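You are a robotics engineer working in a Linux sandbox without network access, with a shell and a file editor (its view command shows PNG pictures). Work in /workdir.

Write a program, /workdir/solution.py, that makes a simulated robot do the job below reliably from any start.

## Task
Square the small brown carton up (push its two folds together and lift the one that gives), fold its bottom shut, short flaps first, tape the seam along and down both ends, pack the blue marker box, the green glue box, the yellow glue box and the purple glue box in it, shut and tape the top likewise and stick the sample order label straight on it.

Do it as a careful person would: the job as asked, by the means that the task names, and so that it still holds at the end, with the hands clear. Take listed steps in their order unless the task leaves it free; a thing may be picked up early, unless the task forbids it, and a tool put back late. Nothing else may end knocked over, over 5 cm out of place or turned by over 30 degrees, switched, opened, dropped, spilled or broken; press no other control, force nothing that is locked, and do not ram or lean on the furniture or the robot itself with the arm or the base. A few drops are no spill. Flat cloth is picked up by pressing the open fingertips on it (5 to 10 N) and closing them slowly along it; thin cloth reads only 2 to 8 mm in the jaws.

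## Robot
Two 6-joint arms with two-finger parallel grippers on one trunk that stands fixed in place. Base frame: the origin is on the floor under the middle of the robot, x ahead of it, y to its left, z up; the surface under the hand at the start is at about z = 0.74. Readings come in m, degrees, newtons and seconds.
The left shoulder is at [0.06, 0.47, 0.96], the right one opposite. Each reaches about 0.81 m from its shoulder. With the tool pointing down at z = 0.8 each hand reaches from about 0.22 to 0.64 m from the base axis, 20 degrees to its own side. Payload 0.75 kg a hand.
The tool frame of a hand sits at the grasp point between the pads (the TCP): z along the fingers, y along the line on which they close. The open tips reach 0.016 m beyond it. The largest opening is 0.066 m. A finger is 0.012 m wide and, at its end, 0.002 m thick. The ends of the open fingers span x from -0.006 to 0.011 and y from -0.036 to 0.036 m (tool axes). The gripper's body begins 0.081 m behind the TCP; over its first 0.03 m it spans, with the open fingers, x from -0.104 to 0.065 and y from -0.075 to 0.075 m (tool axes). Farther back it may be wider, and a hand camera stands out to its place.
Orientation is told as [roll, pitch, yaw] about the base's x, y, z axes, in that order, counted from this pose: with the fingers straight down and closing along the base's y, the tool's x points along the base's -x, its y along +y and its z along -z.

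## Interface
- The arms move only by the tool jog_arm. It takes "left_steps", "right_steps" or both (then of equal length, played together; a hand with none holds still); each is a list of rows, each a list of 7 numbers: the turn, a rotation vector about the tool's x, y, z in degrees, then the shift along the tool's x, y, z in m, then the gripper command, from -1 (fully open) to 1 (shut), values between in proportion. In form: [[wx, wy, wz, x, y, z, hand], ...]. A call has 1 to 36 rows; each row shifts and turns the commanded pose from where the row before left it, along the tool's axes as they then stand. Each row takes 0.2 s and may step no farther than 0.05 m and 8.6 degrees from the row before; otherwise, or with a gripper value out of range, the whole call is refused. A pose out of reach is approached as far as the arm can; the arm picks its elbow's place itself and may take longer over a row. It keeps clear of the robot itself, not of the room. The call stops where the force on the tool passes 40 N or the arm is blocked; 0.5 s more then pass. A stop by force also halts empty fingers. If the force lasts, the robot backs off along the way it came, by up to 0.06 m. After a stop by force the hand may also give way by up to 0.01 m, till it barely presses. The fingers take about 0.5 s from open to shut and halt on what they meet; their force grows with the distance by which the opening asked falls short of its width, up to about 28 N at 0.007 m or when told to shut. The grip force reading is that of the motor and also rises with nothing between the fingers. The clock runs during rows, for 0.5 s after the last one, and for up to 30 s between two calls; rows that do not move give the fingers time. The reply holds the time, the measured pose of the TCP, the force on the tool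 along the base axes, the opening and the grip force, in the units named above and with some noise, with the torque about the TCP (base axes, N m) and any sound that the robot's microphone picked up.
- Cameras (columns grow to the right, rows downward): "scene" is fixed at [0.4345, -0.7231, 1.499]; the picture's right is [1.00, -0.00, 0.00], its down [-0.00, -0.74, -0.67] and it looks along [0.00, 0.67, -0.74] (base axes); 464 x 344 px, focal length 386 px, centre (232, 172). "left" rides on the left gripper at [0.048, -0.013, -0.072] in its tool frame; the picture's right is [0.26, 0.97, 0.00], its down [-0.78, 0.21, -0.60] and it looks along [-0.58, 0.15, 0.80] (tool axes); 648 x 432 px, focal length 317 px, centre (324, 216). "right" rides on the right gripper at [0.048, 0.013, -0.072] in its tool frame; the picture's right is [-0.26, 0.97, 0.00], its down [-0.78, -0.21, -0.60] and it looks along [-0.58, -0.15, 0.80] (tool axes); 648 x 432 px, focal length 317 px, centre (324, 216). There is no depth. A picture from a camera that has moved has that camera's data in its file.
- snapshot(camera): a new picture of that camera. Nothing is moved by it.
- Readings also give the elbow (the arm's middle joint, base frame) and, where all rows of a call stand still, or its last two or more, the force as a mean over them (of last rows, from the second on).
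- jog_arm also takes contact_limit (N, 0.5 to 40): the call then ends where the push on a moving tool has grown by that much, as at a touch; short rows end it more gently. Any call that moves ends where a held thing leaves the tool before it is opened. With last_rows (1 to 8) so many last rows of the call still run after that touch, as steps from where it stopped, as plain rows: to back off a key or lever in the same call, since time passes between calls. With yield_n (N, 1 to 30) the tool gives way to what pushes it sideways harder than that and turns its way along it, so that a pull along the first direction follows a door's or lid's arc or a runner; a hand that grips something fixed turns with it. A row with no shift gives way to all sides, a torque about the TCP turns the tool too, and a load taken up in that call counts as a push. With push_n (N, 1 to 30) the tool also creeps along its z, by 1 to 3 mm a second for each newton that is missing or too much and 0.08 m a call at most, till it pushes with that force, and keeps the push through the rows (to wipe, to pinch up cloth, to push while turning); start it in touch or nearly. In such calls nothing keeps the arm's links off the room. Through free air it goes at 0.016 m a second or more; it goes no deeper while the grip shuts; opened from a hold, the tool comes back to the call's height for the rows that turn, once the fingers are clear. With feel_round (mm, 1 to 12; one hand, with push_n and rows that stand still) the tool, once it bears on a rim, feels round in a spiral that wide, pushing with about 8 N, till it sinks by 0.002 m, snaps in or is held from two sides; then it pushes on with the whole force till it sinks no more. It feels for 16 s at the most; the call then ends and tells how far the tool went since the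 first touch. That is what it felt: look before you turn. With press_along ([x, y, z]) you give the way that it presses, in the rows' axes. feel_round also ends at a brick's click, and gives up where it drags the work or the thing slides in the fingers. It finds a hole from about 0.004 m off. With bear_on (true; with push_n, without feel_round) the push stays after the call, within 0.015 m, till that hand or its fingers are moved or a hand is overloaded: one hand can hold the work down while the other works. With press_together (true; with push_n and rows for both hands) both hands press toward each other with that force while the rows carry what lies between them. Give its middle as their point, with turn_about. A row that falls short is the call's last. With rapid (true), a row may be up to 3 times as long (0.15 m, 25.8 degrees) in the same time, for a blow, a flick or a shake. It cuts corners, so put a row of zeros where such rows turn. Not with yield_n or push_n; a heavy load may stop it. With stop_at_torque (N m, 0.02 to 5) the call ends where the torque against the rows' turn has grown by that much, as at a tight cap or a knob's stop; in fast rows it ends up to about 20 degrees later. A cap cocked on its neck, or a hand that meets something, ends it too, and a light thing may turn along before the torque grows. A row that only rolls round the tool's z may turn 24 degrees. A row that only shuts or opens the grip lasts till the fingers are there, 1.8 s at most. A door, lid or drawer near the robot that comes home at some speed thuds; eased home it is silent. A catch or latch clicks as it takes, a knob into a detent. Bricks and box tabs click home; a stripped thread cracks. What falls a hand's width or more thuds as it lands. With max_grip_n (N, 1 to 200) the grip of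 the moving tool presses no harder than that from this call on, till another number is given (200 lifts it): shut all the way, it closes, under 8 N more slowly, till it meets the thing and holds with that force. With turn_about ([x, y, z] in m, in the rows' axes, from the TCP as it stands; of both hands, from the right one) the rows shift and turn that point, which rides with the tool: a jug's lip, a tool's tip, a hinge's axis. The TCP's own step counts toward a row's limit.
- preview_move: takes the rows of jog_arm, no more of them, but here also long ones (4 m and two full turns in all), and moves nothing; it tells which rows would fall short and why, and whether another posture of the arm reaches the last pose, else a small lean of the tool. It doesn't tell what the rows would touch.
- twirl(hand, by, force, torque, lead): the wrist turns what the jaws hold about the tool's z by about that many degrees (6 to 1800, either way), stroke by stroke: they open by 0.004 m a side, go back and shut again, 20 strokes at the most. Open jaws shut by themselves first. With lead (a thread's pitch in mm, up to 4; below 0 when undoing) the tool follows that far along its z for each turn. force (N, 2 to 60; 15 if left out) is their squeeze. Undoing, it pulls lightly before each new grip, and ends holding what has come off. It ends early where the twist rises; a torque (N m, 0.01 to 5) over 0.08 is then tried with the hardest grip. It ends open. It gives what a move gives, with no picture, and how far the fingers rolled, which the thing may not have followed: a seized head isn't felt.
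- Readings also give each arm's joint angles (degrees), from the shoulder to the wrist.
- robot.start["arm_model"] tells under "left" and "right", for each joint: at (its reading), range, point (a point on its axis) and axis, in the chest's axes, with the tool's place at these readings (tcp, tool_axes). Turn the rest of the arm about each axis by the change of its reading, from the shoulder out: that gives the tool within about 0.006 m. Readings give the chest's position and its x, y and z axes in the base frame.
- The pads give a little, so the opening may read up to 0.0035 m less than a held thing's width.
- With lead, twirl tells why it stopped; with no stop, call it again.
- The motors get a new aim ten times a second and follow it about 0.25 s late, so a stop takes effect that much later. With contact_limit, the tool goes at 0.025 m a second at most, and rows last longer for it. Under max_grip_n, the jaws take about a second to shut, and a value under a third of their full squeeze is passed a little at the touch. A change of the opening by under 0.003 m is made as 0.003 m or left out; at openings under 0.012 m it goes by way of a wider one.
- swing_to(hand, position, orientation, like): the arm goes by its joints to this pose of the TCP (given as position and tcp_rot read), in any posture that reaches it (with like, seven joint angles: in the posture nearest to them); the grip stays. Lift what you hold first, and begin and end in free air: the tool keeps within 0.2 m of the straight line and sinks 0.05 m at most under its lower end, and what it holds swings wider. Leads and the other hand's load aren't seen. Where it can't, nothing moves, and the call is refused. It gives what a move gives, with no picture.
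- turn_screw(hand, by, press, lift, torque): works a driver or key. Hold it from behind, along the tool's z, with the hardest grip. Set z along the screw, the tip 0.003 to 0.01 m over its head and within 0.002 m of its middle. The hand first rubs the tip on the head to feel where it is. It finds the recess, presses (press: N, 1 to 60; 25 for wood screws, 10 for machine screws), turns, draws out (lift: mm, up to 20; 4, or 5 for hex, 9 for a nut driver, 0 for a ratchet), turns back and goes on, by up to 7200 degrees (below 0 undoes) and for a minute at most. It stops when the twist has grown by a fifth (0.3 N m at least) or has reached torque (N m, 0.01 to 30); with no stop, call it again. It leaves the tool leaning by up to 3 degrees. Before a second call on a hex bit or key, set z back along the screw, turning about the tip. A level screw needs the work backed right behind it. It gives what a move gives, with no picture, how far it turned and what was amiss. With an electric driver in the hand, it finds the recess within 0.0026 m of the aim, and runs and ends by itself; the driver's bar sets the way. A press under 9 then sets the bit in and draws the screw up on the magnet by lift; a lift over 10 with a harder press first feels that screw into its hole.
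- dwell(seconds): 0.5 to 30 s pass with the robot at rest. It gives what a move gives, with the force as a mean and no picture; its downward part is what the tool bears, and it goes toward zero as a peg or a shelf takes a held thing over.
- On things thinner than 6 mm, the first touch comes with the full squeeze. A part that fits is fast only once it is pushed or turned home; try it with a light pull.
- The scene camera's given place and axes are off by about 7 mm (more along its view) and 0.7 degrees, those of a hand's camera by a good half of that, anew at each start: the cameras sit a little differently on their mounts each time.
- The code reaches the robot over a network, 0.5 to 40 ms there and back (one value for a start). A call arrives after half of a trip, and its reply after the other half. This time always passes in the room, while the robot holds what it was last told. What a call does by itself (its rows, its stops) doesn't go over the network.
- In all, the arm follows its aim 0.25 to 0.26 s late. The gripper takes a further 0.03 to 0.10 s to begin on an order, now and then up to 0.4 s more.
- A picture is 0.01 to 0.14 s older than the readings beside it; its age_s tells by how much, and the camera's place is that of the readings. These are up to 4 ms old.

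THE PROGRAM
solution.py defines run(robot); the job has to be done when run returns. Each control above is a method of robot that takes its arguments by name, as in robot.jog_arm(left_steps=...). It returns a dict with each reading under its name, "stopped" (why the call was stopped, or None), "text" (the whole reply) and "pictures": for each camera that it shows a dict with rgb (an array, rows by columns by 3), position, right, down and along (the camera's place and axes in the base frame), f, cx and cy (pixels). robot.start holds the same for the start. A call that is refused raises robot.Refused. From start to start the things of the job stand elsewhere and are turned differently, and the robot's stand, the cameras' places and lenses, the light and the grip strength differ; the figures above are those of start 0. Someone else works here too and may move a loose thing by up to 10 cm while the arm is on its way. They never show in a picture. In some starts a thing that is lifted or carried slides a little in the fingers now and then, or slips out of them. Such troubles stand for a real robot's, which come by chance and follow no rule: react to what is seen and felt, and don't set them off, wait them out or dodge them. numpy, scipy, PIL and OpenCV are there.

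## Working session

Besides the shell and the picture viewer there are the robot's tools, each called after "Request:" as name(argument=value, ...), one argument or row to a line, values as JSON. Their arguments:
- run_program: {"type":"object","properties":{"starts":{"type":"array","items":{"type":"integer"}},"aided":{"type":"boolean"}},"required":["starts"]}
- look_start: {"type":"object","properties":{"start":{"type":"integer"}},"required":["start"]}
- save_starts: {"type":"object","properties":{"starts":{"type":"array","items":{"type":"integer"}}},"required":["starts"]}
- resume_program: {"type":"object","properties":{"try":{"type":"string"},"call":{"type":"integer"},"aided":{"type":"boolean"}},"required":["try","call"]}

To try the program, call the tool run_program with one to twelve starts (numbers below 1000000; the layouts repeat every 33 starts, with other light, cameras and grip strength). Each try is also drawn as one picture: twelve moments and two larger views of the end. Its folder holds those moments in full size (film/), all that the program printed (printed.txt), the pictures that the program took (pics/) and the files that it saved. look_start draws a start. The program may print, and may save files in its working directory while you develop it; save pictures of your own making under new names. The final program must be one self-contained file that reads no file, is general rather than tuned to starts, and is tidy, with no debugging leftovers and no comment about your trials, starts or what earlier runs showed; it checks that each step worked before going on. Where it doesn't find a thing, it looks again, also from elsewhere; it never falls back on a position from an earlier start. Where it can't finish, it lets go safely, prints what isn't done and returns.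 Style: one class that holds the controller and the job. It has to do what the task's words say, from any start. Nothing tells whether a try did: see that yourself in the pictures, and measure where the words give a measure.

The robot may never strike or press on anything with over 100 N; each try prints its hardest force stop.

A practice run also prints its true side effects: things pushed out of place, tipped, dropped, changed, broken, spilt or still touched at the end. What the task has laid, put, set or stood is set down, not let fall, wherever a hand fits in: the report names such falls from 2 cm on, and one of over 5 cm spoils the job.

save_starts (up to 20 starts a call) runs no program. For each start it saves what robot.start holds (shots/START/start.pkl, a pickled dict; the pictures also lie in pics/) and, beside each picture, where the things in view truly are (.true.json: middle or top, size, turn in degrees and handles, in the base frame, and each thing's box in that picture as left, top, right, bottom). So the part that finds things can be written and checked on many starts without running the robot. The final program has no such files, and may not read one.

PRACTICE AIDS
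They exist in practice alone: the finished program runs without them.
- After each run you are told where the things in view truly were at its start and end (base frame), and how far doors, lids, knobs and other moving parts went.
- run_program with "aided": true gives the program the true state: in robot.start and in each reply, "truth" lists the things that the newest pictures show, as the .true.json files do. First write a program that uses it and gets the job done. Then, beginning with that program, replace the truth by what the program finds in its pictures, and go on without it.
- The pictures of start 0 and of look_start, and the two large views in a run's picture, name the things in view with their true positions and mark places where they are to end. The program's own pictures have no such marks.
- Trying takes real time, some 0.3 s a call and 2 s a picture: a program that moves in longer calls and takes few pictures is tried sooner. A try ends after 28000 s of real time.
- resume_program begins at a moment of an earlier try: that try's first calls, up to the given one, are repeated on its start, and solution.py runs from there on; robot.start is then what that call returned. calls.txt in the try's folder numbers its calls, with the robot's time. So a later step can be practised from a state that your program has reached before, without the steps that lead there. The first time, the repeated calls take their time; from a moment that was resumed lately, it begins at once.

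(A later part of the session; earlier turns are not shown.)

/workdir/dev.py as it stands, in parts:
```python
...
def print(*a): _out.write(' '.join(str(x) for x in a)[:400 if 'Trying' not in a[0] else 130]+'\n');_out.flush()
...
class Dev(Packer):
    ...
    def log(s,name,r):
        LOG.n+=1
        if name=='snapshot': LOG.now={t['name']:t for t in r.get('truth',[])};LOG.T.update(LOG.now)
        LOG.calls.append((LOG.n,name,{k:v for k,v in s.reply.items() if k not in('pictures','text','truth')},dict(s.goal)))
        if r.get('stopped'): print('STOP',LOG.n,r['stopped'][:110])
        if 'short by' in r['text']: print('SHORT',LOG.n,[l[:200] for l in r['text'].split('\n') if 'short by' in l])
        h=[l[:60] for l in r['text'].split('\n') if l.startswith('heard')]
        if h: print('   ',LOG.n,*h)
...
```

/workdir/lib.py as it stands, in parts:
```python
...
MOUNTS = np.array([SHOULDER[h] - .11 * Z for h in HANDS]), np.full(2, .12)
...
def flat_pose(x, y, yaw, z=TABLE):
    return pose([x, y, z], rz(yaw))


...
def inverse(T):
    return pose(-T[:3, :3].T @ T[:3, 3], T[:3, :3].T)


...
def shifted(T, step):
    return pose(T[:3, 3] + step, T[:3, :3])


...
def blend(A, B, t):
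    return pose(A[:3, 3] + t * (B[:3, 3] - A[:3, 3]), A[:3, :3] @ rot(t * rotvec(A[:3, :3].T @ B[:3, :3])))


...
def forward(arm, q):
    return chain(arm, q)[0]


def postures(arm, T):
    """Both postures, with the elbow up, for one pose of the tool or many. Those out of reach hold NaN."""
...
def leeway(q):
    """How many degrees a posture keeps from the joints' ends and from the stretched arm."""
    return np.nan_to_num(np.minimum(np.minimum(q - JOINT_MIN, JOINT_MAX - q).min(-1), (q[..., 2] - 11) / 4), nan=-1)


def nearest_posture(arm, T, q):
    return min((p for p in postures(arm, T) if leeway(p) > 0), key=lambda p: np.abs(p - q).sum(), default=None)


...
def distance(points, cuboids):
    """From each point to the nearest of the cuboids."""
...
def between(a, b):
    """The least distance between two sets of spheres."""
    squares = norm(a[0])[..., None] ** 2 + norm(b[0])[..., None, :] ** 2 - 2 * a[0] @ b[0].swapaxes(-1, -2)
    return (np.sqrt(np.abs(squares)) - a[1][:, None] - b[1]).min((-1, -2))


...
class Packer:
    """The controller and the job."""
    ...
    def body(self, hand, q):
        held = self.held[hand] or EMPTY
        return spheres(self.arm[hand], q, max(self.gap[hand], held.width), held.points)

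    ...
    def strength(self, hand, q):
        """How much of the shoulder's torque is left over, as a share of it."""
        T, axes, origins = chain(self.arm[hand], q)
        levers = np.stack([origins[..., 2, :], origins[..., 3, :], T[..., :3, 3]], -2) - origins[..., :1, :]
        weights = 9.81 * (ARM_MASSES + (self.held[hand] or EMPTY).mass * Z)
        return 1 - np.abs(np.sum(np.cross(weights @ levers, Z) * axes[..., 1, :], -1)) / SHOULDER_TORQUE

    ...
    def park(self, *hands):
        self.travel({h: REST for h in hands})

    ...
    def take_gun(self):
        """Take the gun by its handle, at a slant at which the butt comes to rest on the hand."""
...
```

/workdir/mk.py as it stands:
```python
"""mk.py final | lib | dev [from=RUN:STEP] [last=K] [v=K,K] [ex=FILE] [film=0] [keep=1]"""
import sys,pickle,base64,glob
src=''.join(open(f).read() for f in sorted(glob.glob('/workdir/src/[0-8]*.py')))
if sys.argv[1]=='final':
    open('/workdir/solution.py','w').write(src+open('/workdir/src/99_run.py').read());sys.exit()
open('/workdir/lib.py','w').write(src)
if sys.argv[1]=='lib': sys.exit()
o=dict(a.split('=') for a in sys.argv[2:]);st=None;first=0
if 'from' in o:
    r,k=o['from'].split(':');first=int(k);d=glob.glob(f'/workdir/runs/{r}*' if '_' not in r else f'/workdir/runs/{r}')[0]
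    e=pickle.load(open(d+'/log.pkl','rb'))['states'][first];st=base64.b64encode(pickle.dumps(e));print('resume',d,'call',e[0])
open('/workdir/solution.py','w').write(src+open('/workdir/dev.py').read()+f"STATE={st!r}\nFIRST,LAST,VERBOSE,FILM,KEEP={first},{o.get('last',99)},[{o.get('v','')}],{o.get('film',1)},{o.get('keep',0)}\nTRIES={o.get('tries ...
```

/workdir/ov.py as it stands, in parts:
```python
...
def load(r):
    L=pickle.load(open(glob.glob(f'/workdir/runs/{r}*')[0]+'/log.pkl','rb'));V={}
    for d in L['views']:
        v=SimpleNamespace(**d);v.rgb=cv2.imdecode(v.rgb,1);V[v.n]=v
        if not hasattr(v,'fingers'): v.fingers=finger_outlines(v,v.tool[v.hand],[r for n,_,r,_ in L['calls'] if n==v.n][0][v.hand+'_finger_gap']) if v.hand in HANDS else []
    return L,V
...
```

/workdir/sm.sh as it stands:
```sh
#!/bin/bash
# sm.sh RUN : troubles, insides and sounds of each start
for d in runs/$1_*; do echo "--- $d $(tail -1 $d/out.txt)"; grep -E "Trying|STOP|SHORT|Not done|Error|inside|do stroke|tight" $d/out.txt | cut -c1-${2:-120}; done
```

```bash
cd /workdir && cat > rt2.py <<'E'
import pickle
from lib import *
np.set_printoptions(precision=3,suppress=True,linewidth=200)
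L=pickle.load(open('runs/127_start308/log.pkl','rb'))
c=Packer.__new__(Packer);vars(c).update(pickle.loads(L['states'][16][1]));c.rehearsal=True;c.reply=L['calls'][-1][2]
c.park(LEFT);c.take_gun();h=RIGHT;arm=c.arm[h];a=c.goal[h];A=forward(arm,a)
B=flat_pose(.43,-.15,20,1.08)@inverse(c.held[h].pose);b=postures(arm,B)[0]
print(a,b,A[:3,3],B[:3,3])
def info(q):
    ce,r=c.body(h,q);own=between((ce[...,:-11,:],r[:-11]),(ce[...,-8:,:],r[-8:]));m=between((ce[...,:-8,:],r[:-8]),MOUNTS)
    w={n:(distance(ce,s)-r).min() for n,s in c.world.items()};k=min(w,key=w.get)
    return f'{q.round()} own{own*1e3:.0f} mount{m*1e3:.0f} {k}{w[k]*1e3:.0f} str{c.strength(h,q):.2f} lee{leeway(q):.0f}'
print('joint line')
for s in np.linspace(0,1,7): print(info(a+s*(b-a)))
for off in (0,0,.1),(.1,0,.1),(.15,0,.2):
    print(off)
    for s in np.linspace(0,1,6):
        q=nearest_posture(arm,shifted(blend(A,B,s),np.array(off)),a+s*(b-a));print(None if q is None else info(q))
E
python3 rt2.py
```

```text
[-30.451  15.769 129.435  92.71   37.147  48.111] [  52.588  -12.216  116.04   -46.695   36.771 -118.476] [ 0.47  -0.567  0.86 ] [ 0.384 -0.185  1.077]
joint line
[-30.  16. 129.  93.  37.  48.] own99 mount159 feeder48 str0.37 lee30
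[-17.  11. 127.  69.  37.  20.] own102 mount172 feeder0 str0.40 lee29
[ -3.   6. 125.  46.  37.  -7.] own103 mount188 table0 str0.42 lee28
[ 11.   2. 123.  23.  37. -35.] own101 mount193 table0 str0.44 lee28
[ 25.  -3. 121.  -0.  37. -63.] own96 mount204 feeder0 str0.46 lee27
[ 39.  -8. 118. -23.  37. -91.] own89 mount229 label57 str0.48 lee27
[  53.  -12.  116.  -47.   37. -118.] own83 mount225 stand78 str0.51 lee26
(0, 0, 0.1)
[-31.   1. 124.  68.  41.  80.] own90 mount183 stand78 str0.44 lee28
[-18. -12. 129.  60.  34.  98.] own88 mount160 stand78 str0.55 lee30
[ -1. -22. 129.  39.  28. 131.] own85 mount163 stand78 str0.63 lee30
None
[  38.  -22.  113.  -23.   39. -151.] own75 mount235 stand78 str0.60 lee24
[  53.  -14.   98.  -34.   52. -137.] own67 mount294 stand78 str0.51 lee22
(0.1, 0, 0.1)
[-23.  16. 104.  62.  38.  92.] own88 mount268 stand78 str0.23 lee23
[-13.   5. 110.  56.  32. 106.] own88 mount246 stand78 str0.33 lee25
[ -1.  -3. 111.  39.  28. 131.] own85 mount243 stand78 str0.39 lee25
[ 13.  -7. 107.  13.  28. 164.] own82 mount260 stand78 str0.42 lee11
[  27.   -6.   98.   -9.   35. -168.] own76 mount295 stand78 str0.40 lee7
[  40.   -0.   84.  -22.   46. -152.] own68 mount343 stand78 str0.34 lee18
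(0.15, 0, 0.2)
[-21.  18.  80.  43.  49. 119.] own74 mount349 stand78 str0.15 lee17
[-12.   9.  84.  36.  46. 132.] own73 mount337 stand78 str0.24 lee18
[ -1.   4.  83.  24.  46. 149.] own69 mount342 stand78 str0.29 lee18
[ 11.   3.  77.  10.  49. 168.] own64 mount362 stand78 str0.31 lee7
None
[  35.   17.   40.  -12.   70. -167.] own37 mount442 stand78 str0.21 lee7
```

```bash
cd /workdir && cp src_a/20_plan.py src/20_plan.py && diff -r src_a src; python3 mk.py dev tries=6
```

```text
diff -r src_a/00_head.py src/00_head.py
76c76
<            'purple': (250, 330, .14), 'blue': (200, 240, .35), 'table': (180, 225, .13)}
---
>            'purple': (250, 330, .14), 'blue': (200, 240, .3), 'table': (180, 225, .13)}
diff -r src_a/08_vision.py src/08_vision.py
30c30,32
<                 has = has * over(saturation * (hue - 180) / 60, .245, .06)
---
>                 depth = saturation * (hue - 180) / 60
>                 table = np.median(np.append(depth[(hue > 190) & (hue < high) & (saturation > .1)], .13))
>                 has = has * over(depth, np.clip(table, .08, .17) + .08, .06)
```

Request:
run_program(
  starts=[312,313,314,315,316,317,318,319],
  aided=true,
)

```text
start 312: the program ran to its end; ended at 1038 s after 568 calls; force stops 0; side effects: none; picture: runs/128_start312/film.png
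truly, at the start (base frame, m): blue marker box middle [0.644, 0.133, 0.76], turned -18.0 degrees; small brown carton inside top [0.368, 0.029, 0.828], turned -75.0 degrees; green glue box middle [0.691, 0.393, 0.761], turned -167.0 degrees; yellow glue box middle [0.385, 0.25, 0.754], turned 104.0 degrees; purple glue box middle [0.488, 0.458, 0.754], turned -69.0 degrees; sample order label middle [0.628, -0.34, 0.815], turned -66.0 degrees; small brown carton back bottom flap middle [0.364, -0.148, 0.752], turned to 0.0 degrees (shut 90.0, open 0.0); small brown carton back wall middle [0.455, -0.124, 0.752], turned to 178.0 degrees (shut 90.0, open 0.0); small brown carton front bottom flap middle [0.32, 0.016, 0.742], turned to 0.0 degrees (shut 90.0, open 0.0); small brown carton left bottom flap middle [0.315, 0.051, 0.749], turned to 0.0 degrees (shut 90.0, open 0.0); small brown carton left wall middle [0.402, 0.074, 0.749], turned to 2.0 degrees (shut 90.0, open 0.0); small brown carton back top flap middle [0.546, -0.1, 0.752], turned to 0.0 degrees (shut 90.0, open 0.0); small brown carton front top flap middle [0.502, 0.064, 0.742], turned to 0.0 degrees (shut 90.0, open 0.0); small brown carton left top flap middle [0.489, 0.097, 0.749], turned to 0.0 degrees (shut 90.0, open 0.0)
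truly, at the end (base frame, m): small brown carton middle [0.361, -0.131, 0.792], turned 160.0 degrees; sample order label middle [0.374, -0.087, 0.845], turned -110.0 degrees; small brown carton front top flap middle [0.376, -0.091, 0.843], turned to 90.6 degrees (shut 90.0, open 0.0); blue tape gun middle [0.564, -0.525, 0.769], turned 4.0 degrees
truly, parts that move: small brown carton back bottom flap turns from 90 (shut) to 0 (open) degrees: 0 at the start, 0 to 90.6 on the way, 90.1 at the end; small brown carton back wall turns from 90 (shut) to 0 (open) degrees: 178 at the start, 46.5 to 178 on the way, 92.2 at the end; small brown carton front bottom flap turns from 90 (shut) to 0 (open) degrees: 0 at the start, 0 to 90.6 on the way, 90.2 at the end; small brown carton left bottom flap turns from 90 (shut) to 0 (open) degrees: 0 at the start, -0.6 to 172 on the way, 89.9 at the end; small brown carton left wall turns from 90 (shut) to 0 (open) degrees: 2 at the start, 2 to 133.5 on the way, 87.8 at the end; small brown carton back top flap turns from 90 (shut) to 0 (open) degrees: 0 at the start, -41.7 to 90.6 on the way, 90.5 at the end; small brown carton front top flap turns from 90 (shut) to 0 (open) degrees: 0 at the start, -40.6 to 90.6 on the way, 90.6 at the end; small brown carton left top flap turns from 90 (shut) to 0 (open) degrees: 0 at the start, -40.8 to 172 on the way, 103.7 at the end

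start 313: the program ran to its end; ended at 1049 s after 565 calls; force stops 0; side effects: none; picture: runs/128_start313/film.png
truly, at the start (base frame, m): blue marker box middle [0.513, 0.247, 0.76], turned -163.0 degrees; small brown carton inside top [0.341, 0.009, 0.828], turned -86.0 degrees; green glue box middle [0.459, 0.397, 0.761], turned 104.0 degrees; yellow glue box middle [0.355, 0.188, 0.754], turned 1.0 degrees; purple glue box middle [0.254, 0.352, 0.754], turned 68.0 degrees; sample order label middle [0.447, -0.393, 0.815], turned -77.0 degrees; small brown carton front bottom flap middle [0.292, 0.006, 0.742], turned to 0.0 degrees (shut 90.0, open 0.0); small brown carton left bottom flap middle [0.293, 0.041, 0.749], turned to 0.0 degrees (shut 90.0, open 0.0); small brown carton left wall middle [0.383, 0.048, 0.749], turned to 2.0 degrees (shut 90.0, open 0.0); small brown carton back wall middle [0.398, -0.157, 0.752], turned to 178.0 degrees (shut 90.0, open 0.0); small brown carton back bottom flap middle [0.304, -0.164, 0.752], turned to 0.0 degrees (shut 90.0, open 0.0); small brown carton front top flap middle [0.479, 0.02, 0.742], turned to 0.0 degrees (shut 90.0, open 0.0); small brown carton left top flap middle [0.473, 0.054, 0.749], turned to 0.0 degrees (shut 90.0, open 0.0); small brown carton back top flap middle [0.492, -0.15, 0.752], turned to 0.0 degrees (shut 90.0, open 0.0); label feeder middle [0.472, -0.387, 0.777], turned -77.0 degrees
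truly, at the end (base frame, m): small brown carton middle [0.347, -0.141, 0.792], turned 159.0 degrees; sample order label middle [0.359, -0.096, 0.845], turned -110.0 degrees; label feeder middle [0.472, -0.387, 0.777], turned -77.0 degrees; blue tape gun middle [0.396, -0.57, 0.769], turned 23.0 degrees; small brown carton front top flap middle [0.362, -0.1, 0.843], turned to 90.6 degrees (shut 90.0, open 0.0); small brown carton left top flap middle [0.449, -0.089, 0.829], turned to 103.6 degrees (shut 90.0, open 0.0)
truly, parts that move: small brown carton front bottom flap turns from 90 (shut) to 0 (open) degrees: 0 at the start, -0.6 to 90.6 on the way, 90.2 at the end; small brown carton left bottom flap turns from 90 (shut) to 0 (open) degrees: 0 at the start, -0.5 to 172 on the way, 89.9 at the end; small brown carton left wall turns from 90 (shut) to 0 (open) degrees: 2 at the start, 2 to 133 on the way, 87.8 at the end; small brown carton back wall turns from 90 (shut) to 0 (open) degrees: 178 at the start, 47 to 178 on the way, 92.2 at the end; small brown carton back bottom flap turns from 90 (shut) to 0 (open) degrees: 0 at the start, 0 to 90.6 on the way, 90.2 at the end; small brown carton front top flap turns from 90 (shut) to 0 (open) degrees: 0 at the start, -38.6 to 90.6 on the way, 90.6 at the end; small brown carton left top flap turns from 90 (shut) to 0 (open) degrees: 0 at the start, -40.5 to 172 on the way, 103.6 at the end; small brown carton back top flap turns from 90 (shut) to 0 (open) degrees: 0 at the start, -43.1 to 90.6 on the way, 90.5 at the end

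start 314: the program ran to its end; ended at 1154 s after 615 calls; force stops 0; side effects: none; picture: runs/128_start314/film.png
truly, at the start (base frame, m): small brown carton middle [0.48, 0.025, 0.742], turned -90.0 degrees; blue marker box middle [0.672, 0.212, 0.76], turned -71.0 degrees; small brown carton inside top [0.435, 0.025, 0.828], turned -90.0 degrees; green glue box middle [0.517, 0.35, 0.761], turned 107.0 degrees; yellow glue box middle [0.646, 0.37, 0.754], turned 76.0 degrees; purple glue box middle [0.385, 0.357, 0.754], turned -45.0 degrees; sample order label middle [0.575, -0.36, 0.815], turned -90.0 degrees; small brown carton back bottom flap middle [0.386, -0.145, 0.752], turned to 0.0 degrees (shut 90.0, open 0.0); small brown carton front bottom flap middle [0.386, 0.025, 0.742], turned to 0.0 degrees (shut 90.0, open 0.0); small brown carton left bottom flap middle [0.39, 0.06, 0.749], turned to 0.0 degrees (shut 90.0, open 0.0); small brown carton back wall middle [0.48, -0.145, 0.752], turned to 178.0 degrees (shut 90.0, open 0.0); small brown carton left wall middle [0.48, 0.06, 0.749], turned to 2.0 degrees (shut 90.0, open 0.0); small brown carton right wall middle [0.48, -0.18, 0.745], turned to 2.0 degrees (shut 90.0, open 0.0); small brown carton left top flap middle [0.57, 0.06, 0.749], turned to 0.0 degrees (shut 90.0, open 0.0); small brown carton back top flap middle [0.574, -0.145, 0.752], turned to 0.0 degrees (shut 90.0, open 0.0); small brown carton front top flap middle [0.574, 0.025, 0.742], turned to 0.0 degrees (shut 90.0, open 0.0)
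truly, at the end (base frame, m): small brown carton middle [0.348, -0.125, 0.792], turned 158.0 degrees; sample order label middle [0.363, -0.083, 0.845], turned -112.0 degrees; blue tape gun middle [0.498, -0.497, 0.769], turned 10.0 degrees; label feeder middle [0.601, -0.36, 0.777], turned -90.0 degrees; small brown carton front top flap middle [0.364, -0.085, 0.843], turned to 90.6 degrees (shut 90.0, open 0.0)
truly, parts that move: small brown carton back bottom flap turns from 90 (shut) to 0 (open) degrees: 0 at the start, 0 to 90.6 on the way, 90 at the end; small brown carton front bottom flap turns from 90 (shut) to 0 (open) degrees: 0 at the start, -1 to 90.6 on the way, 90.2 at the end; small brown carton left bottom flap turns from 90 (shut) to 0 (open) degrees: 0 at the start, -0.1 to 172 on the way, 89.9 at the end; small brown carton back wall turns from 90 (shut) to 0 (open) degrees: 178 at the start, 45.9 to 178 on the way, 92.2 at the end; small brown carton left wall turns from 90 (shut) to 0 (open) degrees: 2 at the start, 2 to 134.1 on the way, 87.8 at the end; small brown carton right wall turns from 90 (shut) to 0 (open) degrees: 2 at the start, 2 to 134.1 on the way, 87.8 at the end; small brown carton left top flap turns from 90 (shut) to 0 (open) degrees: 0 at the start, -39.3 to 172 on the way, 103.5 at the end; small brown carton back top flap turns from 90 (shut) to 0 (open) degrees: 0 at the start, -43.1 to 90.6 on the way, 90.5 at the end

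start 315: the program ran to its end; ended at 1063 s after 575 calls; force stops 0; side effects: none; picture: runs/128_start315/film.png
truly, at the start (base frame, m): small brown carton middle [0.458, -0.087, 0.742], turned -108.0 degrees; blue marker box middle [0.488, 0.144, 0.76], turned -14.0 degrees; small brown carton inside top [0.415, -0.074, 0.828], turned -108.0 degrees; green glue box middle [0.5, 0.256, 0.761], turned 5.0 degrees; yellow glue box middle [0.329, 0.15, 0.754], turned -118.0 degrees; purple glue box middle [0.327, 0.3, 0.754], turned 59.0 degrees; sample order label middle [0.59, -0.379, 0.815], turned -125.0 degrees; small brown carton front bottom flap middle [0.369, -0.059, 0.742], turned to 0.0 degrees (shut 90.0, open 0.0); small brown carton left bottom flap middle [0.383, -0.027, 0.749], turned to 0.0 degrees (shut 90.0, open 0.0); small brown carton back bottom flap middle [0.317, -0.221, 0.752], turned to 0.0 degrees (shut 90.0, open 0.0); small brown carton left wall middle [0.469, -0.054, 0.749], turned to 2.0 degrees (shut 90.0, open 0.0); small brown carton back wall middle [0.406, -0.249, 0.752], turned to 178.0 degrees (shut 90.0, open 0.0); small brown carton left top flap middle [0.554, -0.081, 0.749], turned to 0.0 degrees (shut 90.0, open 0.0); small brown carton front top flap middle [0.547, -0.116, 0.742], turned to 0.0 degrees (shut 90.0, open 0.0); small brown carton back top flap middle [0.495, -0.278, 0.752], turned to 0.0 degrees (shut 90.0, open 0.0)
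truly, at the end (base frame, m): small brown carton middle [0.352, -0.136, 0.792], turned 161.0 degrees; sample order label middle [0.366, -0.092, 0.845], turned -110.0 degrees; small brown carton front top flap middle [0.367, -0.095, 0.843], turned to 90.7 degrees (shut 90.0, open 0.0); label feeder middle [0.612, -0.394, 0.777], turned -125.0 degrees
truly, parts that move: small brown carton front bottom flap turns from 90 (shut) to 0 (open) degrees: 0 at the start, 0 to 90.7 on the way, 90.2 at the end; small brown carton left bottom flap turns from 90 (shut) to 0 (open) degrees: 0 at the start, -1 to 172 on the way, 89.9 at the end; small brown carton back bottom flap turns from 90 (shut) to 0 (open) degrees: 0 at the start, 0 to 90.7 on the way, 90.2 at the end; small brown carton left wall turns from 90 (shut) to 0 (open) degrees: 2 at the start, 2 to 133.7 on the way, 88.2 at the end; small brown carton back wall turns from 90 (shut) to 0 (open) degrees: 178 at the start, 46.3 to 178 on the way, 91.8 at the end; small brown carton left top flap turns from 90 (shut) to 0 (open) degrees: 0 at the start, -41.5 to 172 on the way, 103.5 at the end; small brown carton front top flap turns from 90 (shut) to 0 (open) degrees: 0 at the start, -38.8 to 90.7 on the way, 90.7 at the end; small brown carton back top flap turns from 90 (shut) to 0 (open) degrees: 0 at the start, -42 to 90.6 on the way, 90.6 at the end

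start 316: the program ran to its end; ended at 1204 s after 657 calls; force stops 0; side effects: none; picture: runs/128_start316/film.png
truly, at the start (base frame, m): small brown carton middle [0.497, 0.063, 0.742], turned -90.0 degrees; blue marker box middle [0.605, 0.361, 0.76], turned -74.0 degrees; small brown carton inside top [0.452, 0.063, 0.828], turned -90.0 degrees; green glue box middle [0.489, 0.497, 0.761], turned 82.0 degrees; yellow glue box middle [0.521, 0.241, 0.754], turned 3.0 degrees; purple glue box middle [0.461, 0.324, 0.754], turned -174.0 degrees; sample order label middle [0.69, -0.281, 0.815], turned -75.0 degrees; small brown carton back bottom flap middle [0.404, -0.107, 0.752], turned to 0.0 degrees (shut 90.0, open 0.0); small brown carton front bottom flap middle [0.403, 0.063, 0.742], turned to 0.0 degrees (shut 90.0, open 0.0); small brown carton left bottom flap middle [0.407, 0.098, 0.749], turned to 0.0 degrees (shut 90.0, open 0.0); small brown carton right bottom flap middle [0.408, -0.142, 0.745], turned to -0.0 degrees (shut 90.0, open 0.0); small brown carton back wall middle [0.498, -0.107, 0.752], turned to 178.0 degrees (shut 90.0, open 0.0); small brown carton left wall middle [0.497, 0.098, 0.749], turned to 2.0 degrees (shut 90.0, open 0.0); small brown carton right wall middle [0.498, -0.142, 0.745], turned to 2.0 degrees (shut 90.0, open 0.0); small brown carton left top flap middle [0.586, 0.099, 0.749], turned to 0.0 degrees (shut 90.0, open 0.0); small brown carton back top flap middle [0.591, -0.106, 0.752], turned to 0.0 degrees (shut 90.0, open 0.0)
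truly, at the end (base frame, m): small brown carton middle [0.358, -0.134, 0.792], turned 158.0 degrees; sample order label middle [0.372, -0.091, 0.845], turned -111.0 degrees; small brown carton front top flap middle [0.374, -0.094, 0.843], turned to 90.6 degrees (shut 90.0, open 0.0)
truly, parts that move: small brown carton back bottom flap turns from 90 (shut) to 0 (open) degrees: 0 at the start, 0 to 90.6 on the way, 90 at the end; small brown carton front bottom flap turns from 90 (shut) to 0 (open) degrees: 0 at the start, 0 to 90.6 on the way, 90.2 at the end; small brown carton left bottom flap turns from 90 (shut) to 0 (open) degrees: 0 at the start, -0.8 to 172 on the way, 89.9 at the end; small brown carton right bottom flap turns from 90 (shut) to 0 (open) degrees: -0 at the start, -0.9 to 172 on the way, 89.8 at the end; small brown carton back wall turns from 90 (shut) to 0 (open) degrees: 178 at the start, 45 to 178 on the way, 92.2 at the end; small brown carton left wall turns from 90 (shut) to 0 (open) degrees: 2 at the start, 2 to 135 on the way, 87.8 at the end; small brown carton right wall turns from 90 (shut) to 0 (open) degrees: 2 at the start, 2 to 135 on the way, 87.8 at the end; small brown carton left top flap turns from 90 (shut) to 0 (open) degrees: 0 at the start, -42.9 to 172 on the way, 103.4 at the end

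start 317: the program ran to its end; ended at 338 s after 191 calls; force stops 1, the hardest at 42 N; side effects: sample carton front bottom is still touched; picture: runs/128_start317/film.png
truly, at the start (base frame, m): small brown carton middle [0.376, 0.113, 0.742], turned -89.0 degrees; blue marker box middle [0.53, 0.312, 0.76], turned -22.0 degrees; small brown carton inside top [0.331, 0.112, 0.828], turned -89.0 degrees; green glue box middle [0.513, 0.431, 0.761], turned -23.0 degrees; yellow glue box middle [0.481, 0.542, 0.754], turned -37.0 degrees; purple glue box middle [0.292, 0.341, 0.754], turned 33.0 degrees; sample order label middle [0.365, -0.249, 0.815], turned -93.0 degrees; small brown carton back wall middle [0.379, -0.057, 0.752], turned to 178.0 degrees (shut 90.0, open 0.0); small brown carton back bottom flap middle [0.285, -0.059, 0.752], turned to 0.0 degrees (shut 90.0, open 0.0); small brown carton back top flap middle [0.473, -0.055, 0.752], turned to 0.0 degrees (shut 90.0, open 0.0); small brown carton front bottom flap middle [0.282, 0.111, 0.742], turned to 0.0 degrees (shut 90.0, open 0.0); small brown carton left wall middle [0.375, 0.148, 0.749], turned to 2.0 degrees (shut 90.0, open 0.0); small brown carton left bottom flap middle [0.285, 0.146, 0.749], turned to 0.0 degrees (shut 90.0, open 0.0); small brown carton front top flap middle [0.47, 0.115, 0.742], turned to 0.0 degrees (shut 90.0, open 0.0); small brown carton left top flap middle [0.465, 0.15, 0.749], turned to 0.0 degrees (shut 90.0, open 0.0); label feeder middle [0.391, -0.251, 0.777], turned -93.0 degrees
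truly, at the end (base frame, m): small brown carton middle [0.34, 0.175, 0.789], turned -63.0 degrees; blue marker box middle [0.462, 0.64, 0.76], turned 0.0 degrees; small brown carton inside top [0.316, 0.125, 0.869], turned -63.0 degrees; green glue box middle [0.513, 0.431, 0.761], turned -23.0 degrees; yellow glue box middle [0.481, 0.542, 0.754], turned -37.0 degrees; purple glue box middle [0.301, 0.578, 0.754], turned 0.0 degrees; sample order label middle [0.365, -0.249, 0.815], turned -93.0 degrees; small brown carton left top flap middle [0.41, 0.238, 0.838], turned to 0.0 degrees (shut 90.0, open 0.0); small brown carton left wall middle [0.329, 0.197, 0.839], turned to 22.8 degrees (shut 90.0, open 0.0); blue tape gun middle [0.41, -0.401, 0.769], turned -3.0 degrees; label feeder middle [0.391, -0.251, 0.777], turned -93.0 degrees; small brown carton front top flap middle [0.424, 0.217, 0.788], turned to 0.8 degrees (shut 90.0, open 0.0); small brown carton left bottom flap middle [0.249, 0.157, 0.841], turned to -0.6 degrees (shut 90.0, open 0.0)
truly, parts that move: small brown carton back wall turns from 90 (shut) to 0 (open) degrees: 178 at the start, 116.8 to 178 on the way, 157.2 at the end; small brown carton back bottom flap turns from 90 (shut) to 0 (open) degrees: 0 at the start, 0 to 0 on the way, 0 at the end; small brown carton back top flap turns from 90 (shut) to 0 (open) degrees: 0 at the start, -0.4 to 0 on the way, -0.3 at the end; small brown carton front bottom flap turns from 90 (shut) to 0 (open) degrees: 0 at the start, 0 to 1.7 on the way, 1.7 at the end; small brown carton left wall turns from 90 (shut) to 0 (open) degrees: 2 at the start, 2 to 63.2 on the way, 22.8 at the end; small brown carton left bottom flap turns from 90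 (shut) to 0 (open) degrees: 0 at the start, -0.6 to 0 on the way, -0.6 at the end; small brown carton front top flap turns from 90 (shut) to 0 (open) degrees: 0 at the start, 0 to 0.8 on the way, 0.8 at the end; small brown carton left top flap turns from 90 (shut) to 0 (open) degrees: 0 at the start, 0 to 0 on the way, 0 at the end

start 318: the program ran to its end; ended at 1077 s after 566 calls; force stops 0; side effects: none; picture: runs/128_start318/film.png
truly, at the start (base frame, m): small brown carton middle [0.38, -0.025, 0.742], turned -90.0 degrees; blue marker box middle [0.554, 0.145, 0.76], turned -157.0 degrees; small brown carton inside top [0.335, -0.025, 0.828], turned -90.0 degrees; green glue box middle [0.468, 0.357, 0.761], turned 169.0 degrees; yellow glue box middle [0.288, 0.213, 0.754], turned 124.0 degrees; purple glue box middle [0.284, 0.333, 0.754], turned 168.0 degrees; sample order label middle [0.475, -0.41, 0.815], turned -90.0 degrees; small brown carton left wall middle [0.38, 0.01, 0.749], turned to 2.0 degrees (shut 90.0, open 0.0); small brown carton front bottom flap middle [0.286, -0.025, 0.742], turned to 0.0 degrees (shut 90.0, open 0.0); small brown carton left bottom flap middle [0.29, 0.01, 0.749], turned to 0.0 degrees (shut 90.0, open 0.0); small brown carton back wall middle [0.38, -0.195, 0.752], turned to 178.0 degrees (shut 90.0, open 0.0); small brown carton back bottom flap middle [0.286, -0.195, 0.752], turned to 0.0 degrees (shut 90.0, open 0.0); small brown carton front top flap middle [0.474, -0.025, 0.742], turned to 0.0 degrees (shut 90.0, open 0.0); small brown carton left top flap middle [0.47, 0.01, 0.749], turned to 0.0 degrees (shut 90.0, open 0.0); small brown carton back top flap middle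 [0.474, -0.195, 0.752], turned to 0.0 degrees (shut 90.0, open 0.0); label feeder middle [0.501, -0.41, 0.777], turned -90.0 degrees
truly, at the end (base frame, m): small brown carton middle [0.364, -0.142, 0.792], turned 160.0 degrees; sample order label middle [0.377, -0.099, 0.845], turned -109.0 degrees; label feeder middle [0.501, -0.41, 0.777], turned -90.0 degrees; blue tape gun middle [0.423, -0.545, 0.769], turned 2.0 degrees; small brown carton front top flap middle [0.379, -0.101, 0.843], turned to 90.7 degrees (shut 90.0, open 0.0)
truly, parts that move: small brown carton left wall turns from 90 (shut) to 0 (open) degrees: 2 at the start, 2 to 135 on the way, 88.4 at the end; small brown carton front bottom flap turns from 90 (shut) to 0 (open) degrees: 0 at the start, -1 to 90.7 on the way, 90.2 at the end; small brown carton left bottom flap turns from 90 (shut) to 0 (open) degrees: 0 at the start, 0 to 172 on the way, 89.9 at the end; small brown carton back wall turns from 90 (shut) to 0 (open) degrees: 178 at the start, 45 to 178 on the way, 91.6 at the end; small brown carton back bottom flap turns from 90 (shut) to 0 (open) degrees: 0 at the start, -1 to 90.7 on the way, 90.2 at the end; small brown carton front top flap turns from 90 (shut) to 0 (open) degrees: 0 at the start, -40.1 to 90.7 on the way, 90.7 at the end; small brown carton left top flap turns from 90 (shut) to 0 (open) degrees: 0 at the start, -38.1 to 172 on the way, 103.5 at the end; small brown carton back top flap turns from 90 (shut) to 0 (open) degrees: 0 at the start, -41 to 90.7 on the way, 90.6 at the end

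start 319: the program ran to its end; ended at 1014 s after 528 calls; force stops 0; side effects: none; picture: runs/128_start319/film.png
truly, at the start (base frame, m): small brown carton middle [0.38, 0.125, 0.742], turned -90.0 degrees; blue marker box middle [0.536, 0.323, 0.76], turned 87.0 degrees; small brown carton inside top [0.335, 0.125, 0.828], turned -90.0 degrees; green glue box middle [0.475, 0.524, 0.761], turned -72.0 degrees; yellow glue box middle [0.436, 0.326, 0.754], turned 143.0 degrees; purple glue box middle [0.24, 0.461, 0.754], turned 119.0 degrees; sample order label middle [0.475, -0.26, 0.815], turned -90.0 degrees; small brown carton back bottom flap middle [0.286, -0.045, 0.752], turned to 0.0 degrees (shut 90.0, open 0.0); small brown carton front bottom flap middle [0.286, 0.125, 0.742], turned to 0.0 degrees (shut 90.0, open 0.0); small brown carton back wall middle [0.38, -0.045, 0.752], turned to 178.0 degrees (shut 90.0, open 0.0); small brown carton left bottom flap middle [0.29, 0.16, 0.749], turned to 0.0 degrees (shut 90.0, open 0.0); small brown carton right bottom flap middle [0.29, -0.08, 0.745], turned to -0.0 degrees (shut 90.0, open 0.0); small brown carton left wall middle [0.38, 0.16, 0.749], turned to 2.0 degrees (shut 90.0, open 0.0); small brown carton right wall middle [0.38, -0.08, 0.745], turned to 2.0 degrees (shut 90.0, open 0.0); small brown carton back top flap middle [0.474, -0.045, 0.752], turned to 0.0 degrees (shut 90.0, open 0.0); small brown carton front top flap middle [0.474, 0.125, 0.742], turned to 0.0 degrees (shut 90.0, open 0.0)
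truly, at the end (base frame, m): small brown carton middle [0.355, -0.139, 0.792], turned 159.0 degrees; sample order label middle [0.368, -0.095, 0.845], turned -110.0 degrees; blue tape gun middle [0.419, -0.397, 0.769], turned 0.0 degrees; label feeder middle [0.501, -0.26, 0.777], turned -90.0 degrees; small brown carton front top flap middle [0.37, -0.099, 0.843], turned to 90.6 degrees (shut 90.0, open 0.0)
truly, parts that move: small brown carton back bottom flap turns from 90 (shut) to 0 (open) degrees: 0 at the start, -1.1 to 90.6 on the way, 90.2 at the end; small brown carton front bottom flap turns from 90 (shut) to 0 (open) degrees: 0 at the start, -1.3 to 90.6 on the way, 90.2 at the end; small brown carton back wall turns from 90 (shut) to 0 (open) degrees: 178 at the start, 46.6 to 178 on the way, 91.9 at the end; small brown carton left bottom flap turns from 90 (shut) to 0 (open) degrees: 0 at the start, 0 to 172 on the way, 89.9 at the end; small brown carton right bottom flap turns from 90 (shut) to 0 (open) degrees: -0 at the start, -0.1 to 172 on the way, 90 at the end; small brown carton left wall turns from 90 (shut) to 0 (open) degrees: 2 at the start, 2 to 133.4 on the way, 88.1 at the end; small brown carton right wall turns from 90 (shut) to 0 (open) degrees: 2 at the start, 2 to 133.4 on the way, 88.1 at the end; small brown carton back top flap turns from 90 (shut) to 0 (open) degrees: 0 at the start, -42.9 to 90.6 on the way, 90.5 at the end
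```

```bash
cd /workdir; ./sm.sh 128 | grep -v "inside\|do stroke"; sed -n '/== 1 /,$p' runs/128_start317/out.txt | cut -c1-170 | head -60
```

```text
--- runs/128_start312 time 1037.5 calls 568
Trying to make room: the blue is not where it was
--- runs/128_start313 time 1049.3 calls 565
Trying to make room: the yellow is not where it was
  tight right 10
--- runs/128_start314 time 1153.5 calls 615
  tight left 6
  tight right 5
STOP 170 stopped in row 11 (right hand): the held thing left the tool; the commanded pose is now the measured one
Trying to tape the bottom: stopped in row 11 (right hand): the held thing left the tool; the commanded pose is now the m
STOP 300 stopped in row 5 (left hand): the held thing left the tool; the commanded pose is now the measured one
Trying to pack the yellow box: stopped in row 5 (left hand): the held thing left the tool; the commanded pose is now the
Trying to pack the green box: the arms cannot get at it
--- runs/128_start315 time 1063.1 calls 575
--- runs/128_start316 time 1203.5 calls 657
Trying to pack the green box: the green is not where it was
STOP 392 stopped in row 4 (left hand): the held thing left the tool; the commanded pose is now the measured one
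Trying to pack the blue box: stopped in row 4 (left hand): the held thing left the tool; the commanded pose is now the m
Trying to tape the top: the tape has torn on the seam
--- runs/128_start317 time 337.9 calls 191
STOP 96 stopped in row 11 (left hand): the force on the tool passed its limit at 42 N (the readings are from after the
Trying to square the carton up: stopped in row 11 (left hand): the force on the tool passed its limit at 42 N (the readi
Trying to square the carton up: the carton is not to be seen
Trying to square the carton up: the carton is not to be seen
Trying to square the carton up: the carton is not to be seen
Trying to square the carton up: the carton is not to be seen
Trying to square the carton up: the carton is not to be seen
Not done: square the carton up; stand it on its top; fold the short bottom flaps; fold the long bottom flaps; tape the b
--- runs/128_start318 time 1076.5 calls 566
  tight right 6
--- runs/128_start319 time 1013.7 calls 528
  tight right 10
  tight right 10
== 1 make room n39 t45
  do carry_off [0, 10, 0, 0] [0]
  conf 43 purple (-1,-1,0) 79 0
  conf 46 purple (0,0,0) 110 0
  inspect 50 (-2,0,1,0,-1,0) 0.92 110 
  do put [0.3, 0.58, 0] [0]
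  do carry_off [0, 10, 0, 0] [0]
  conf 56 blue (0,0,0) 82 0
  conf 58 blue (0,0,0) 110 0
  inspect 62 (-2,0,0,0,-2,0) 0.99 114 
  do put [0.46, 0.64, 0] [0]
  do slide [-0.04, 0] [0, 0]
  conf 69 carton (1,-1,0) 91 0
  see 77 carton  (392,129,-73,2,0,0,0,0) moved(2,-1,-1) err(-1,0,-1) 1.00 406
[79] end B(367,210,742) y-72 t0 
== 2 square the carton up n79 t154
  do action [28, 0.06, -90] [0, 0]
  conf 82 carton (0,-1,0) 121 0
STOP 96 stopped in row 11 (left hand): the force on the tool passed its limit at 42 N (the readings are from after the
Trying to square the carton up: stopped in row 11 (left hand): the force on the tool passed its limit at 42 N (the readings are fr
  see 107 carton NOT (398,111,-73,2,0,0,0,0) moved(0,0,0) err(21,12,-10) 0.39 155 0.39 131 flat 13
  see 111 carton NOT (398,111,-73,2,0,0,0,0) moved(0,0,0) err(21,12,-10) 0.37 250 0.37 250 flat 13
  see 115 carton NOT (398,111,-73,2,0,0,0,0) moved(0,0,0) err(21,12,-10) 0.37 360 0.37 360 flat 13
Trying to square the carton up: the carton is not to be seen
  see 124 carton NOT (398,111,-73,2,0,0,0,0) moved(0,0,0) err(20,12,-10) 0.31 95 0.26 82 flat 13
  see 128 carton NOT (398,111,-73,2,0,0,0,0) moved(0,0,0) err(20,12,-10) 0.37 249 0.37 249 flat 13
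  see 132 carton NOT (398,111,-73,2,0,0,0,0) moved(0,0,0) err(20,12,-10) 0.36 349 0.36 349 flat 13
Trying to square the carton up: the carton is not to be seen
  see 141 carton NOT (398,111,-73,2,0,0,0,0) moved(0,0,0) err(20,12,-10) 0.31 92 0.27 86 flat 13
  see 145 carton NOT (398,111,-73,2,0,0,0,0) moved(0,0,0) err(20,12,-10) 0.36 241 0.36 241 flat 13
  see 149 carton NOT (398,111,-73,2,0,0,0,0) moved(0,0,0) err(20,12,-10) 0.36 345 0.36 345 flat 13
Trying to square the carton up: the carton is not to be seen
  see 158 carton NOT (398,111,-73,2,0,0,0,0) moved(0,0,0) err(20,12,-10) 0.31 93 0.26 86 flat 13
  see 162 carton NOT (398,111,-73,2,0,0,0,0) moved(0,0,0) err(20,12,-10) 0.35 232 0.35 232 flat 13
  see 166 carton NOT (398,111,-73,2,0,0,0,0) moved(0,0,0) err(20,12,-10) 0.35 336 0.35 336 flat 13
Trying to square the carton up: the carton is not to be seen
  see 175 carton NOT (398,111,-73,2,0,0,0,0) moved(0,0,0) err(19,12,-10) 0.30 92 0.29 96 flat 13
  see 179 carton NOT (398,111,-73,2,0,0,0,0) moved(0,0,0) err(19,12,-10) 0.36 235 0.36 235 flat 13
  see 183 carton NOT (398,111,-73,2,0,0,0,0) moved(0,0,0) err(19,12,-10) 0.35 344 0.35 344 flat 13
Trying to square the carton up: the carton is not to be seen
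[189] end B(340,175,789) y-63 t23 
Not done: square the carton up; stand it on its top; fold the short bottom flaps; fold the long bottom flaps; tape the bottom; put the gun down; turn the carton over; spr
time 337.9 calls 191
```

View /workdir/runs/128_start317/film.png

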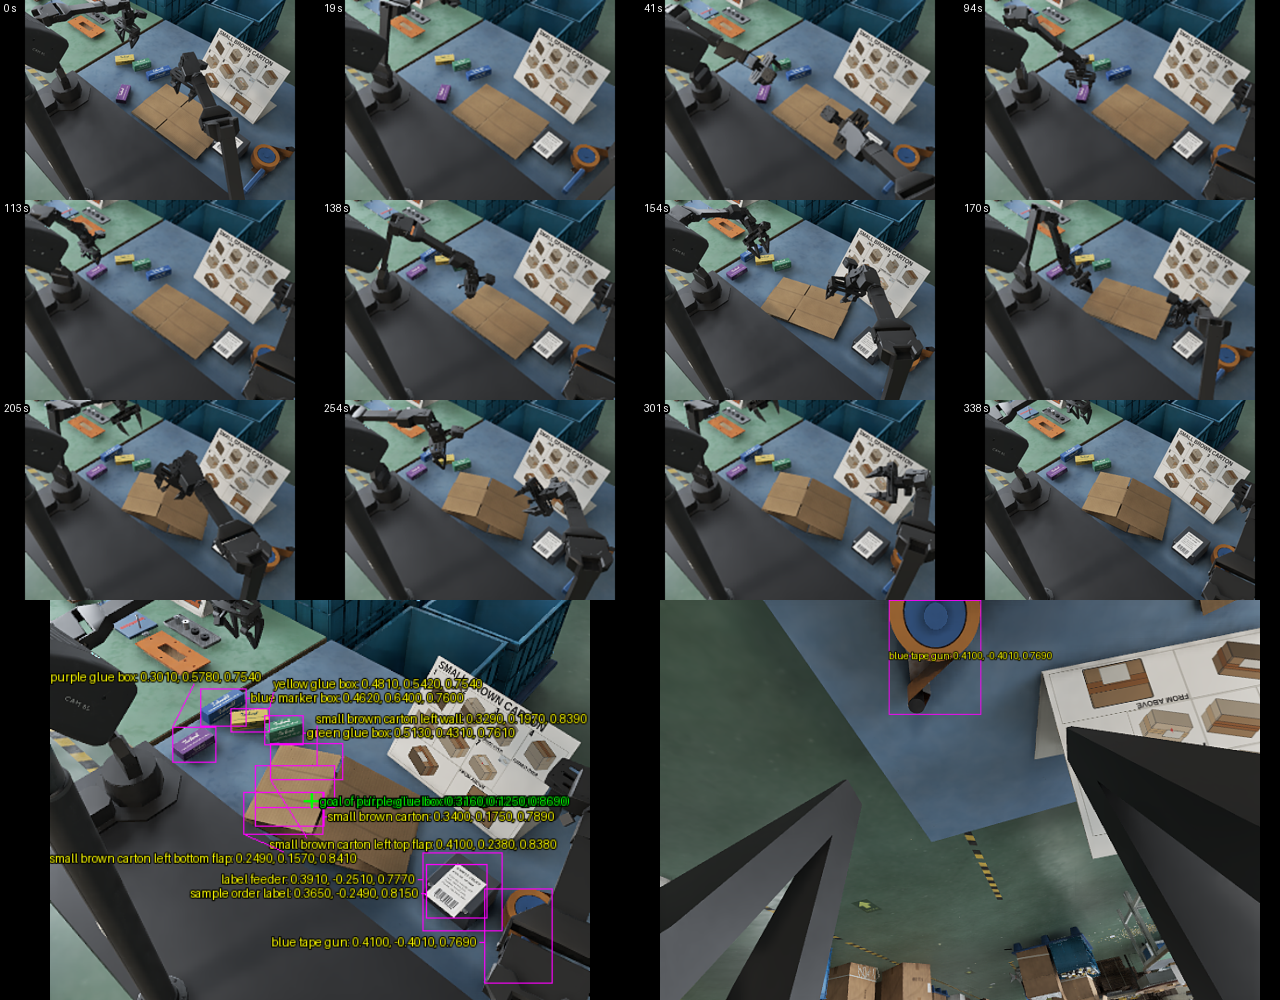

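```bash
cd /workdir && cat cl.py; python3 cl.py 128_start317 83-100; grep -h "do action" runs/128_*/out.txt | grep -- "90\]" | sort | uniq -c; python3 cl.py 128_start319 83-112 | head -0; grep -n "do action \[28\|do action \[36" runs/1[12]*/out.txt | grep "0.0[36]" | cut -c1-90
```

```text
"""cl.py RUN a-b [x y yaw]: calls with finger positions in a frame"""
import sys,glob,pickle,lib
from lib import *
def I(v): return '('+','.join('%4d'%round(x) for x in v)+')'
def F(v): return '('+','.join('%6.1f'%x for x in v)+')'
d=glob.glob(f'runs/{sys.argv[1]}*')[0];L=pickle.load(open(d+'/log.pkl','rb'));a,b=map(int,sys.argv[2].split('-'))
c=Packer.__new__(Packer);vars(c).update(pickle.loads(L['states'][max(L['states'])][1]))
V={v['n']:v for v in L['views']};T=pose()
for n,name,rep,goal in L['calls']:
    if n in V and 'carton' in V[n]['place'] and n<=b:
        f=V[n]['place']['carton'];T=flat_pose(*f[:3])@pose((LENGTH - WIDTH * cos(f[3])) / 2 * X*(V[n]['stance'] in('flat','lying')))
    if not a<=n<=b or name=='snapshot': continue
    c.reply=rep;c.goal=goal;W=inverse(T);o=f'{n} {name[:5]}'
    for h,p in (LEFT,(0,0,TIP)),(RIGHT,(-.006,0,TIP)):
        o+=f' {h[0]}{F(carry(W@c.tool(h),p)*1e3)} goal{I(carry(W@c.target(h),p)*1e3)} F{I(W[:3,:3]@rep[h+"_ft_force"])}'
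    print(o,'STOP' if rep.get('stopped') else '')
83 jog_a l(-257.0,   1.5,   0.9) goal(-256,   0,   5) F(  -1,  -3,   4) r( 184.0,  -0.9,  13.0) goal( 182,   0,  13) F(   1,  -5,   3) 
84 jog_a l(-256.6,   1.1,   1.0) goal(-256,   0,   3) F(  -4,  -4,  10) r( 184.0,  -0.4,  11.1) goal( 182,   0,  11) F(   1,  -6,   3) 
85 jog_a l(-256.5,   1.2,   1.0) goal(-256,   0,   3) F(  -4,  -4,  10) r( 184.1,  -0.5,   9.3) goal( 182,   0,   9) F(   2,  -6,   2) 
86 jog_a l(-256.5,   1.3,   1.0) goal(-256,   0,   3) F(  -4,  -5,  10) r( 184.1,   0.4,   9.0) goal( 182,   0,   7) F(   2,  -7,   3) 
87 jog_a l(-256.4,   1.4,   1.0) goal(-256,   0,   3) F(  -5,  -5,  10) r( 184.0,  -0.1,   9.1) goal( 182,   0,   9) F(  -1,   4,  -3) 
88 jog_a l(-248.8,   2.6,   1.8) goal(-249,   0,   5) F(  -1,   0,  -3) r( 184.0,  -0.1,   9.3) goal( 182,   0,   9) F(  -1,   4,  -1) 
89 jog_a l(-239.8,   2.1,   3.4) goal(-240,   0,   7) F(  -2,  -2,  -2) r( 184.1,  -0.0,   9.5) goal( 182,   0,   9) F(  -1,   4,  -1) 
90 jog_a l(-231.9,   0.7,   3.7) goal(-231,   0,   7) F(  -2,  -2,   2) r( 183.7,  -0.1,   9.5) goal( 182,   0,   9) F(   0,   4,  -2) 
91 jog_a l(-223.1,   0.8,   3.4) goal(-222,   0,   7) F(  -3,  -1,   3) r( 183.9,  -0.1,   9.6) goal( 182,   0,   9) F(  -1,   3,  -2) 
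92 jog_a l(-222.4,   1.4,   3.5) goal(-222,   0,   5) F(  -5,  -2,   8) r( 184.8,   0.3,   9.8) goal( 182,   0,   9) F(   0,   4,  -1) 
93 jog_a l(-222.4,   1.6,   3.5) goal(-222,   0,   5) F(  -8,  -3,  10) r( 182.6,   2.4,  28.4) goal( 170,   0,  35) F(   6,   5,  -3) 
94 jog_a l(-222.4,   1.7,   3.4) goal(-222,   0,   5) F( -10,  -3,  12) r( 180.2,   4.3,  49.9) goal( 163,   0,  58) F(   9,  -1,  -3) 
95 jog_a l(-222.4,   1.8,   3.4) goal(-222,   0,   5) F(  -7,  -1,   8) r( 170.5,   5.7,  72.6) goal( 155,   0,  77) F(   9,   0,  -2) 
96 jog_a l(-176.7,   2.8,   1.4) goal(-176,   3,   1) F(   0,   0,   2) r( 159.3,   6.4, 146.4) goal( 159,   6, 146) F(   1,   5,   1) STOP
97 jog_a l(-171.4,   3.0,   7.8) goal(-176,   3,   1) F(   2,  -4,  12) r( 165.2,   9.4, 147.3) goal( 159,   6, 146) F(   4,   2,   5) 
98 jog_a l(-171.3,   2.9,   7.9) goal(-176,   3,   1) F(   2,  -5,  11) r( 165.3,   9.4, 147.3) goal( 159,   6, 146) F(   5,   2,   5) 
99 jog_a l(-194.3,   0.5,  27.4) goal(-191,   3,  30) F(   0,   3,  -6) r( 161.8,   7.4, 147.2) goal( 159,   6, 146) F(   1,   1,   1) 
100 jog_a l(-194.3,   3.3,  67.0) goal(-191,   3,  70) F(  -1,   4,  -6) r( 161.8,   7.1, 146.8) goal( 159,   6, 146) F(   1,   1,   1) 
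      7   do action [28, 0, -90] [0, 0]
      1   do action [28, 0.06, -90] [0, 0]
runs/114_start119/out.txt:24:  do action [28, 0.06, -90] [0, 0]
runs/114_start137/out.txt:19:  do action [36, 0.03, -90] [0, 0]
runs/128_start317/out.txt:19:  do action [28, 0.06, -90] [0, 0]Exception ignored on flushing sys.stdout:
BrokenPipeError: [Errno 32] Broken pipe
```

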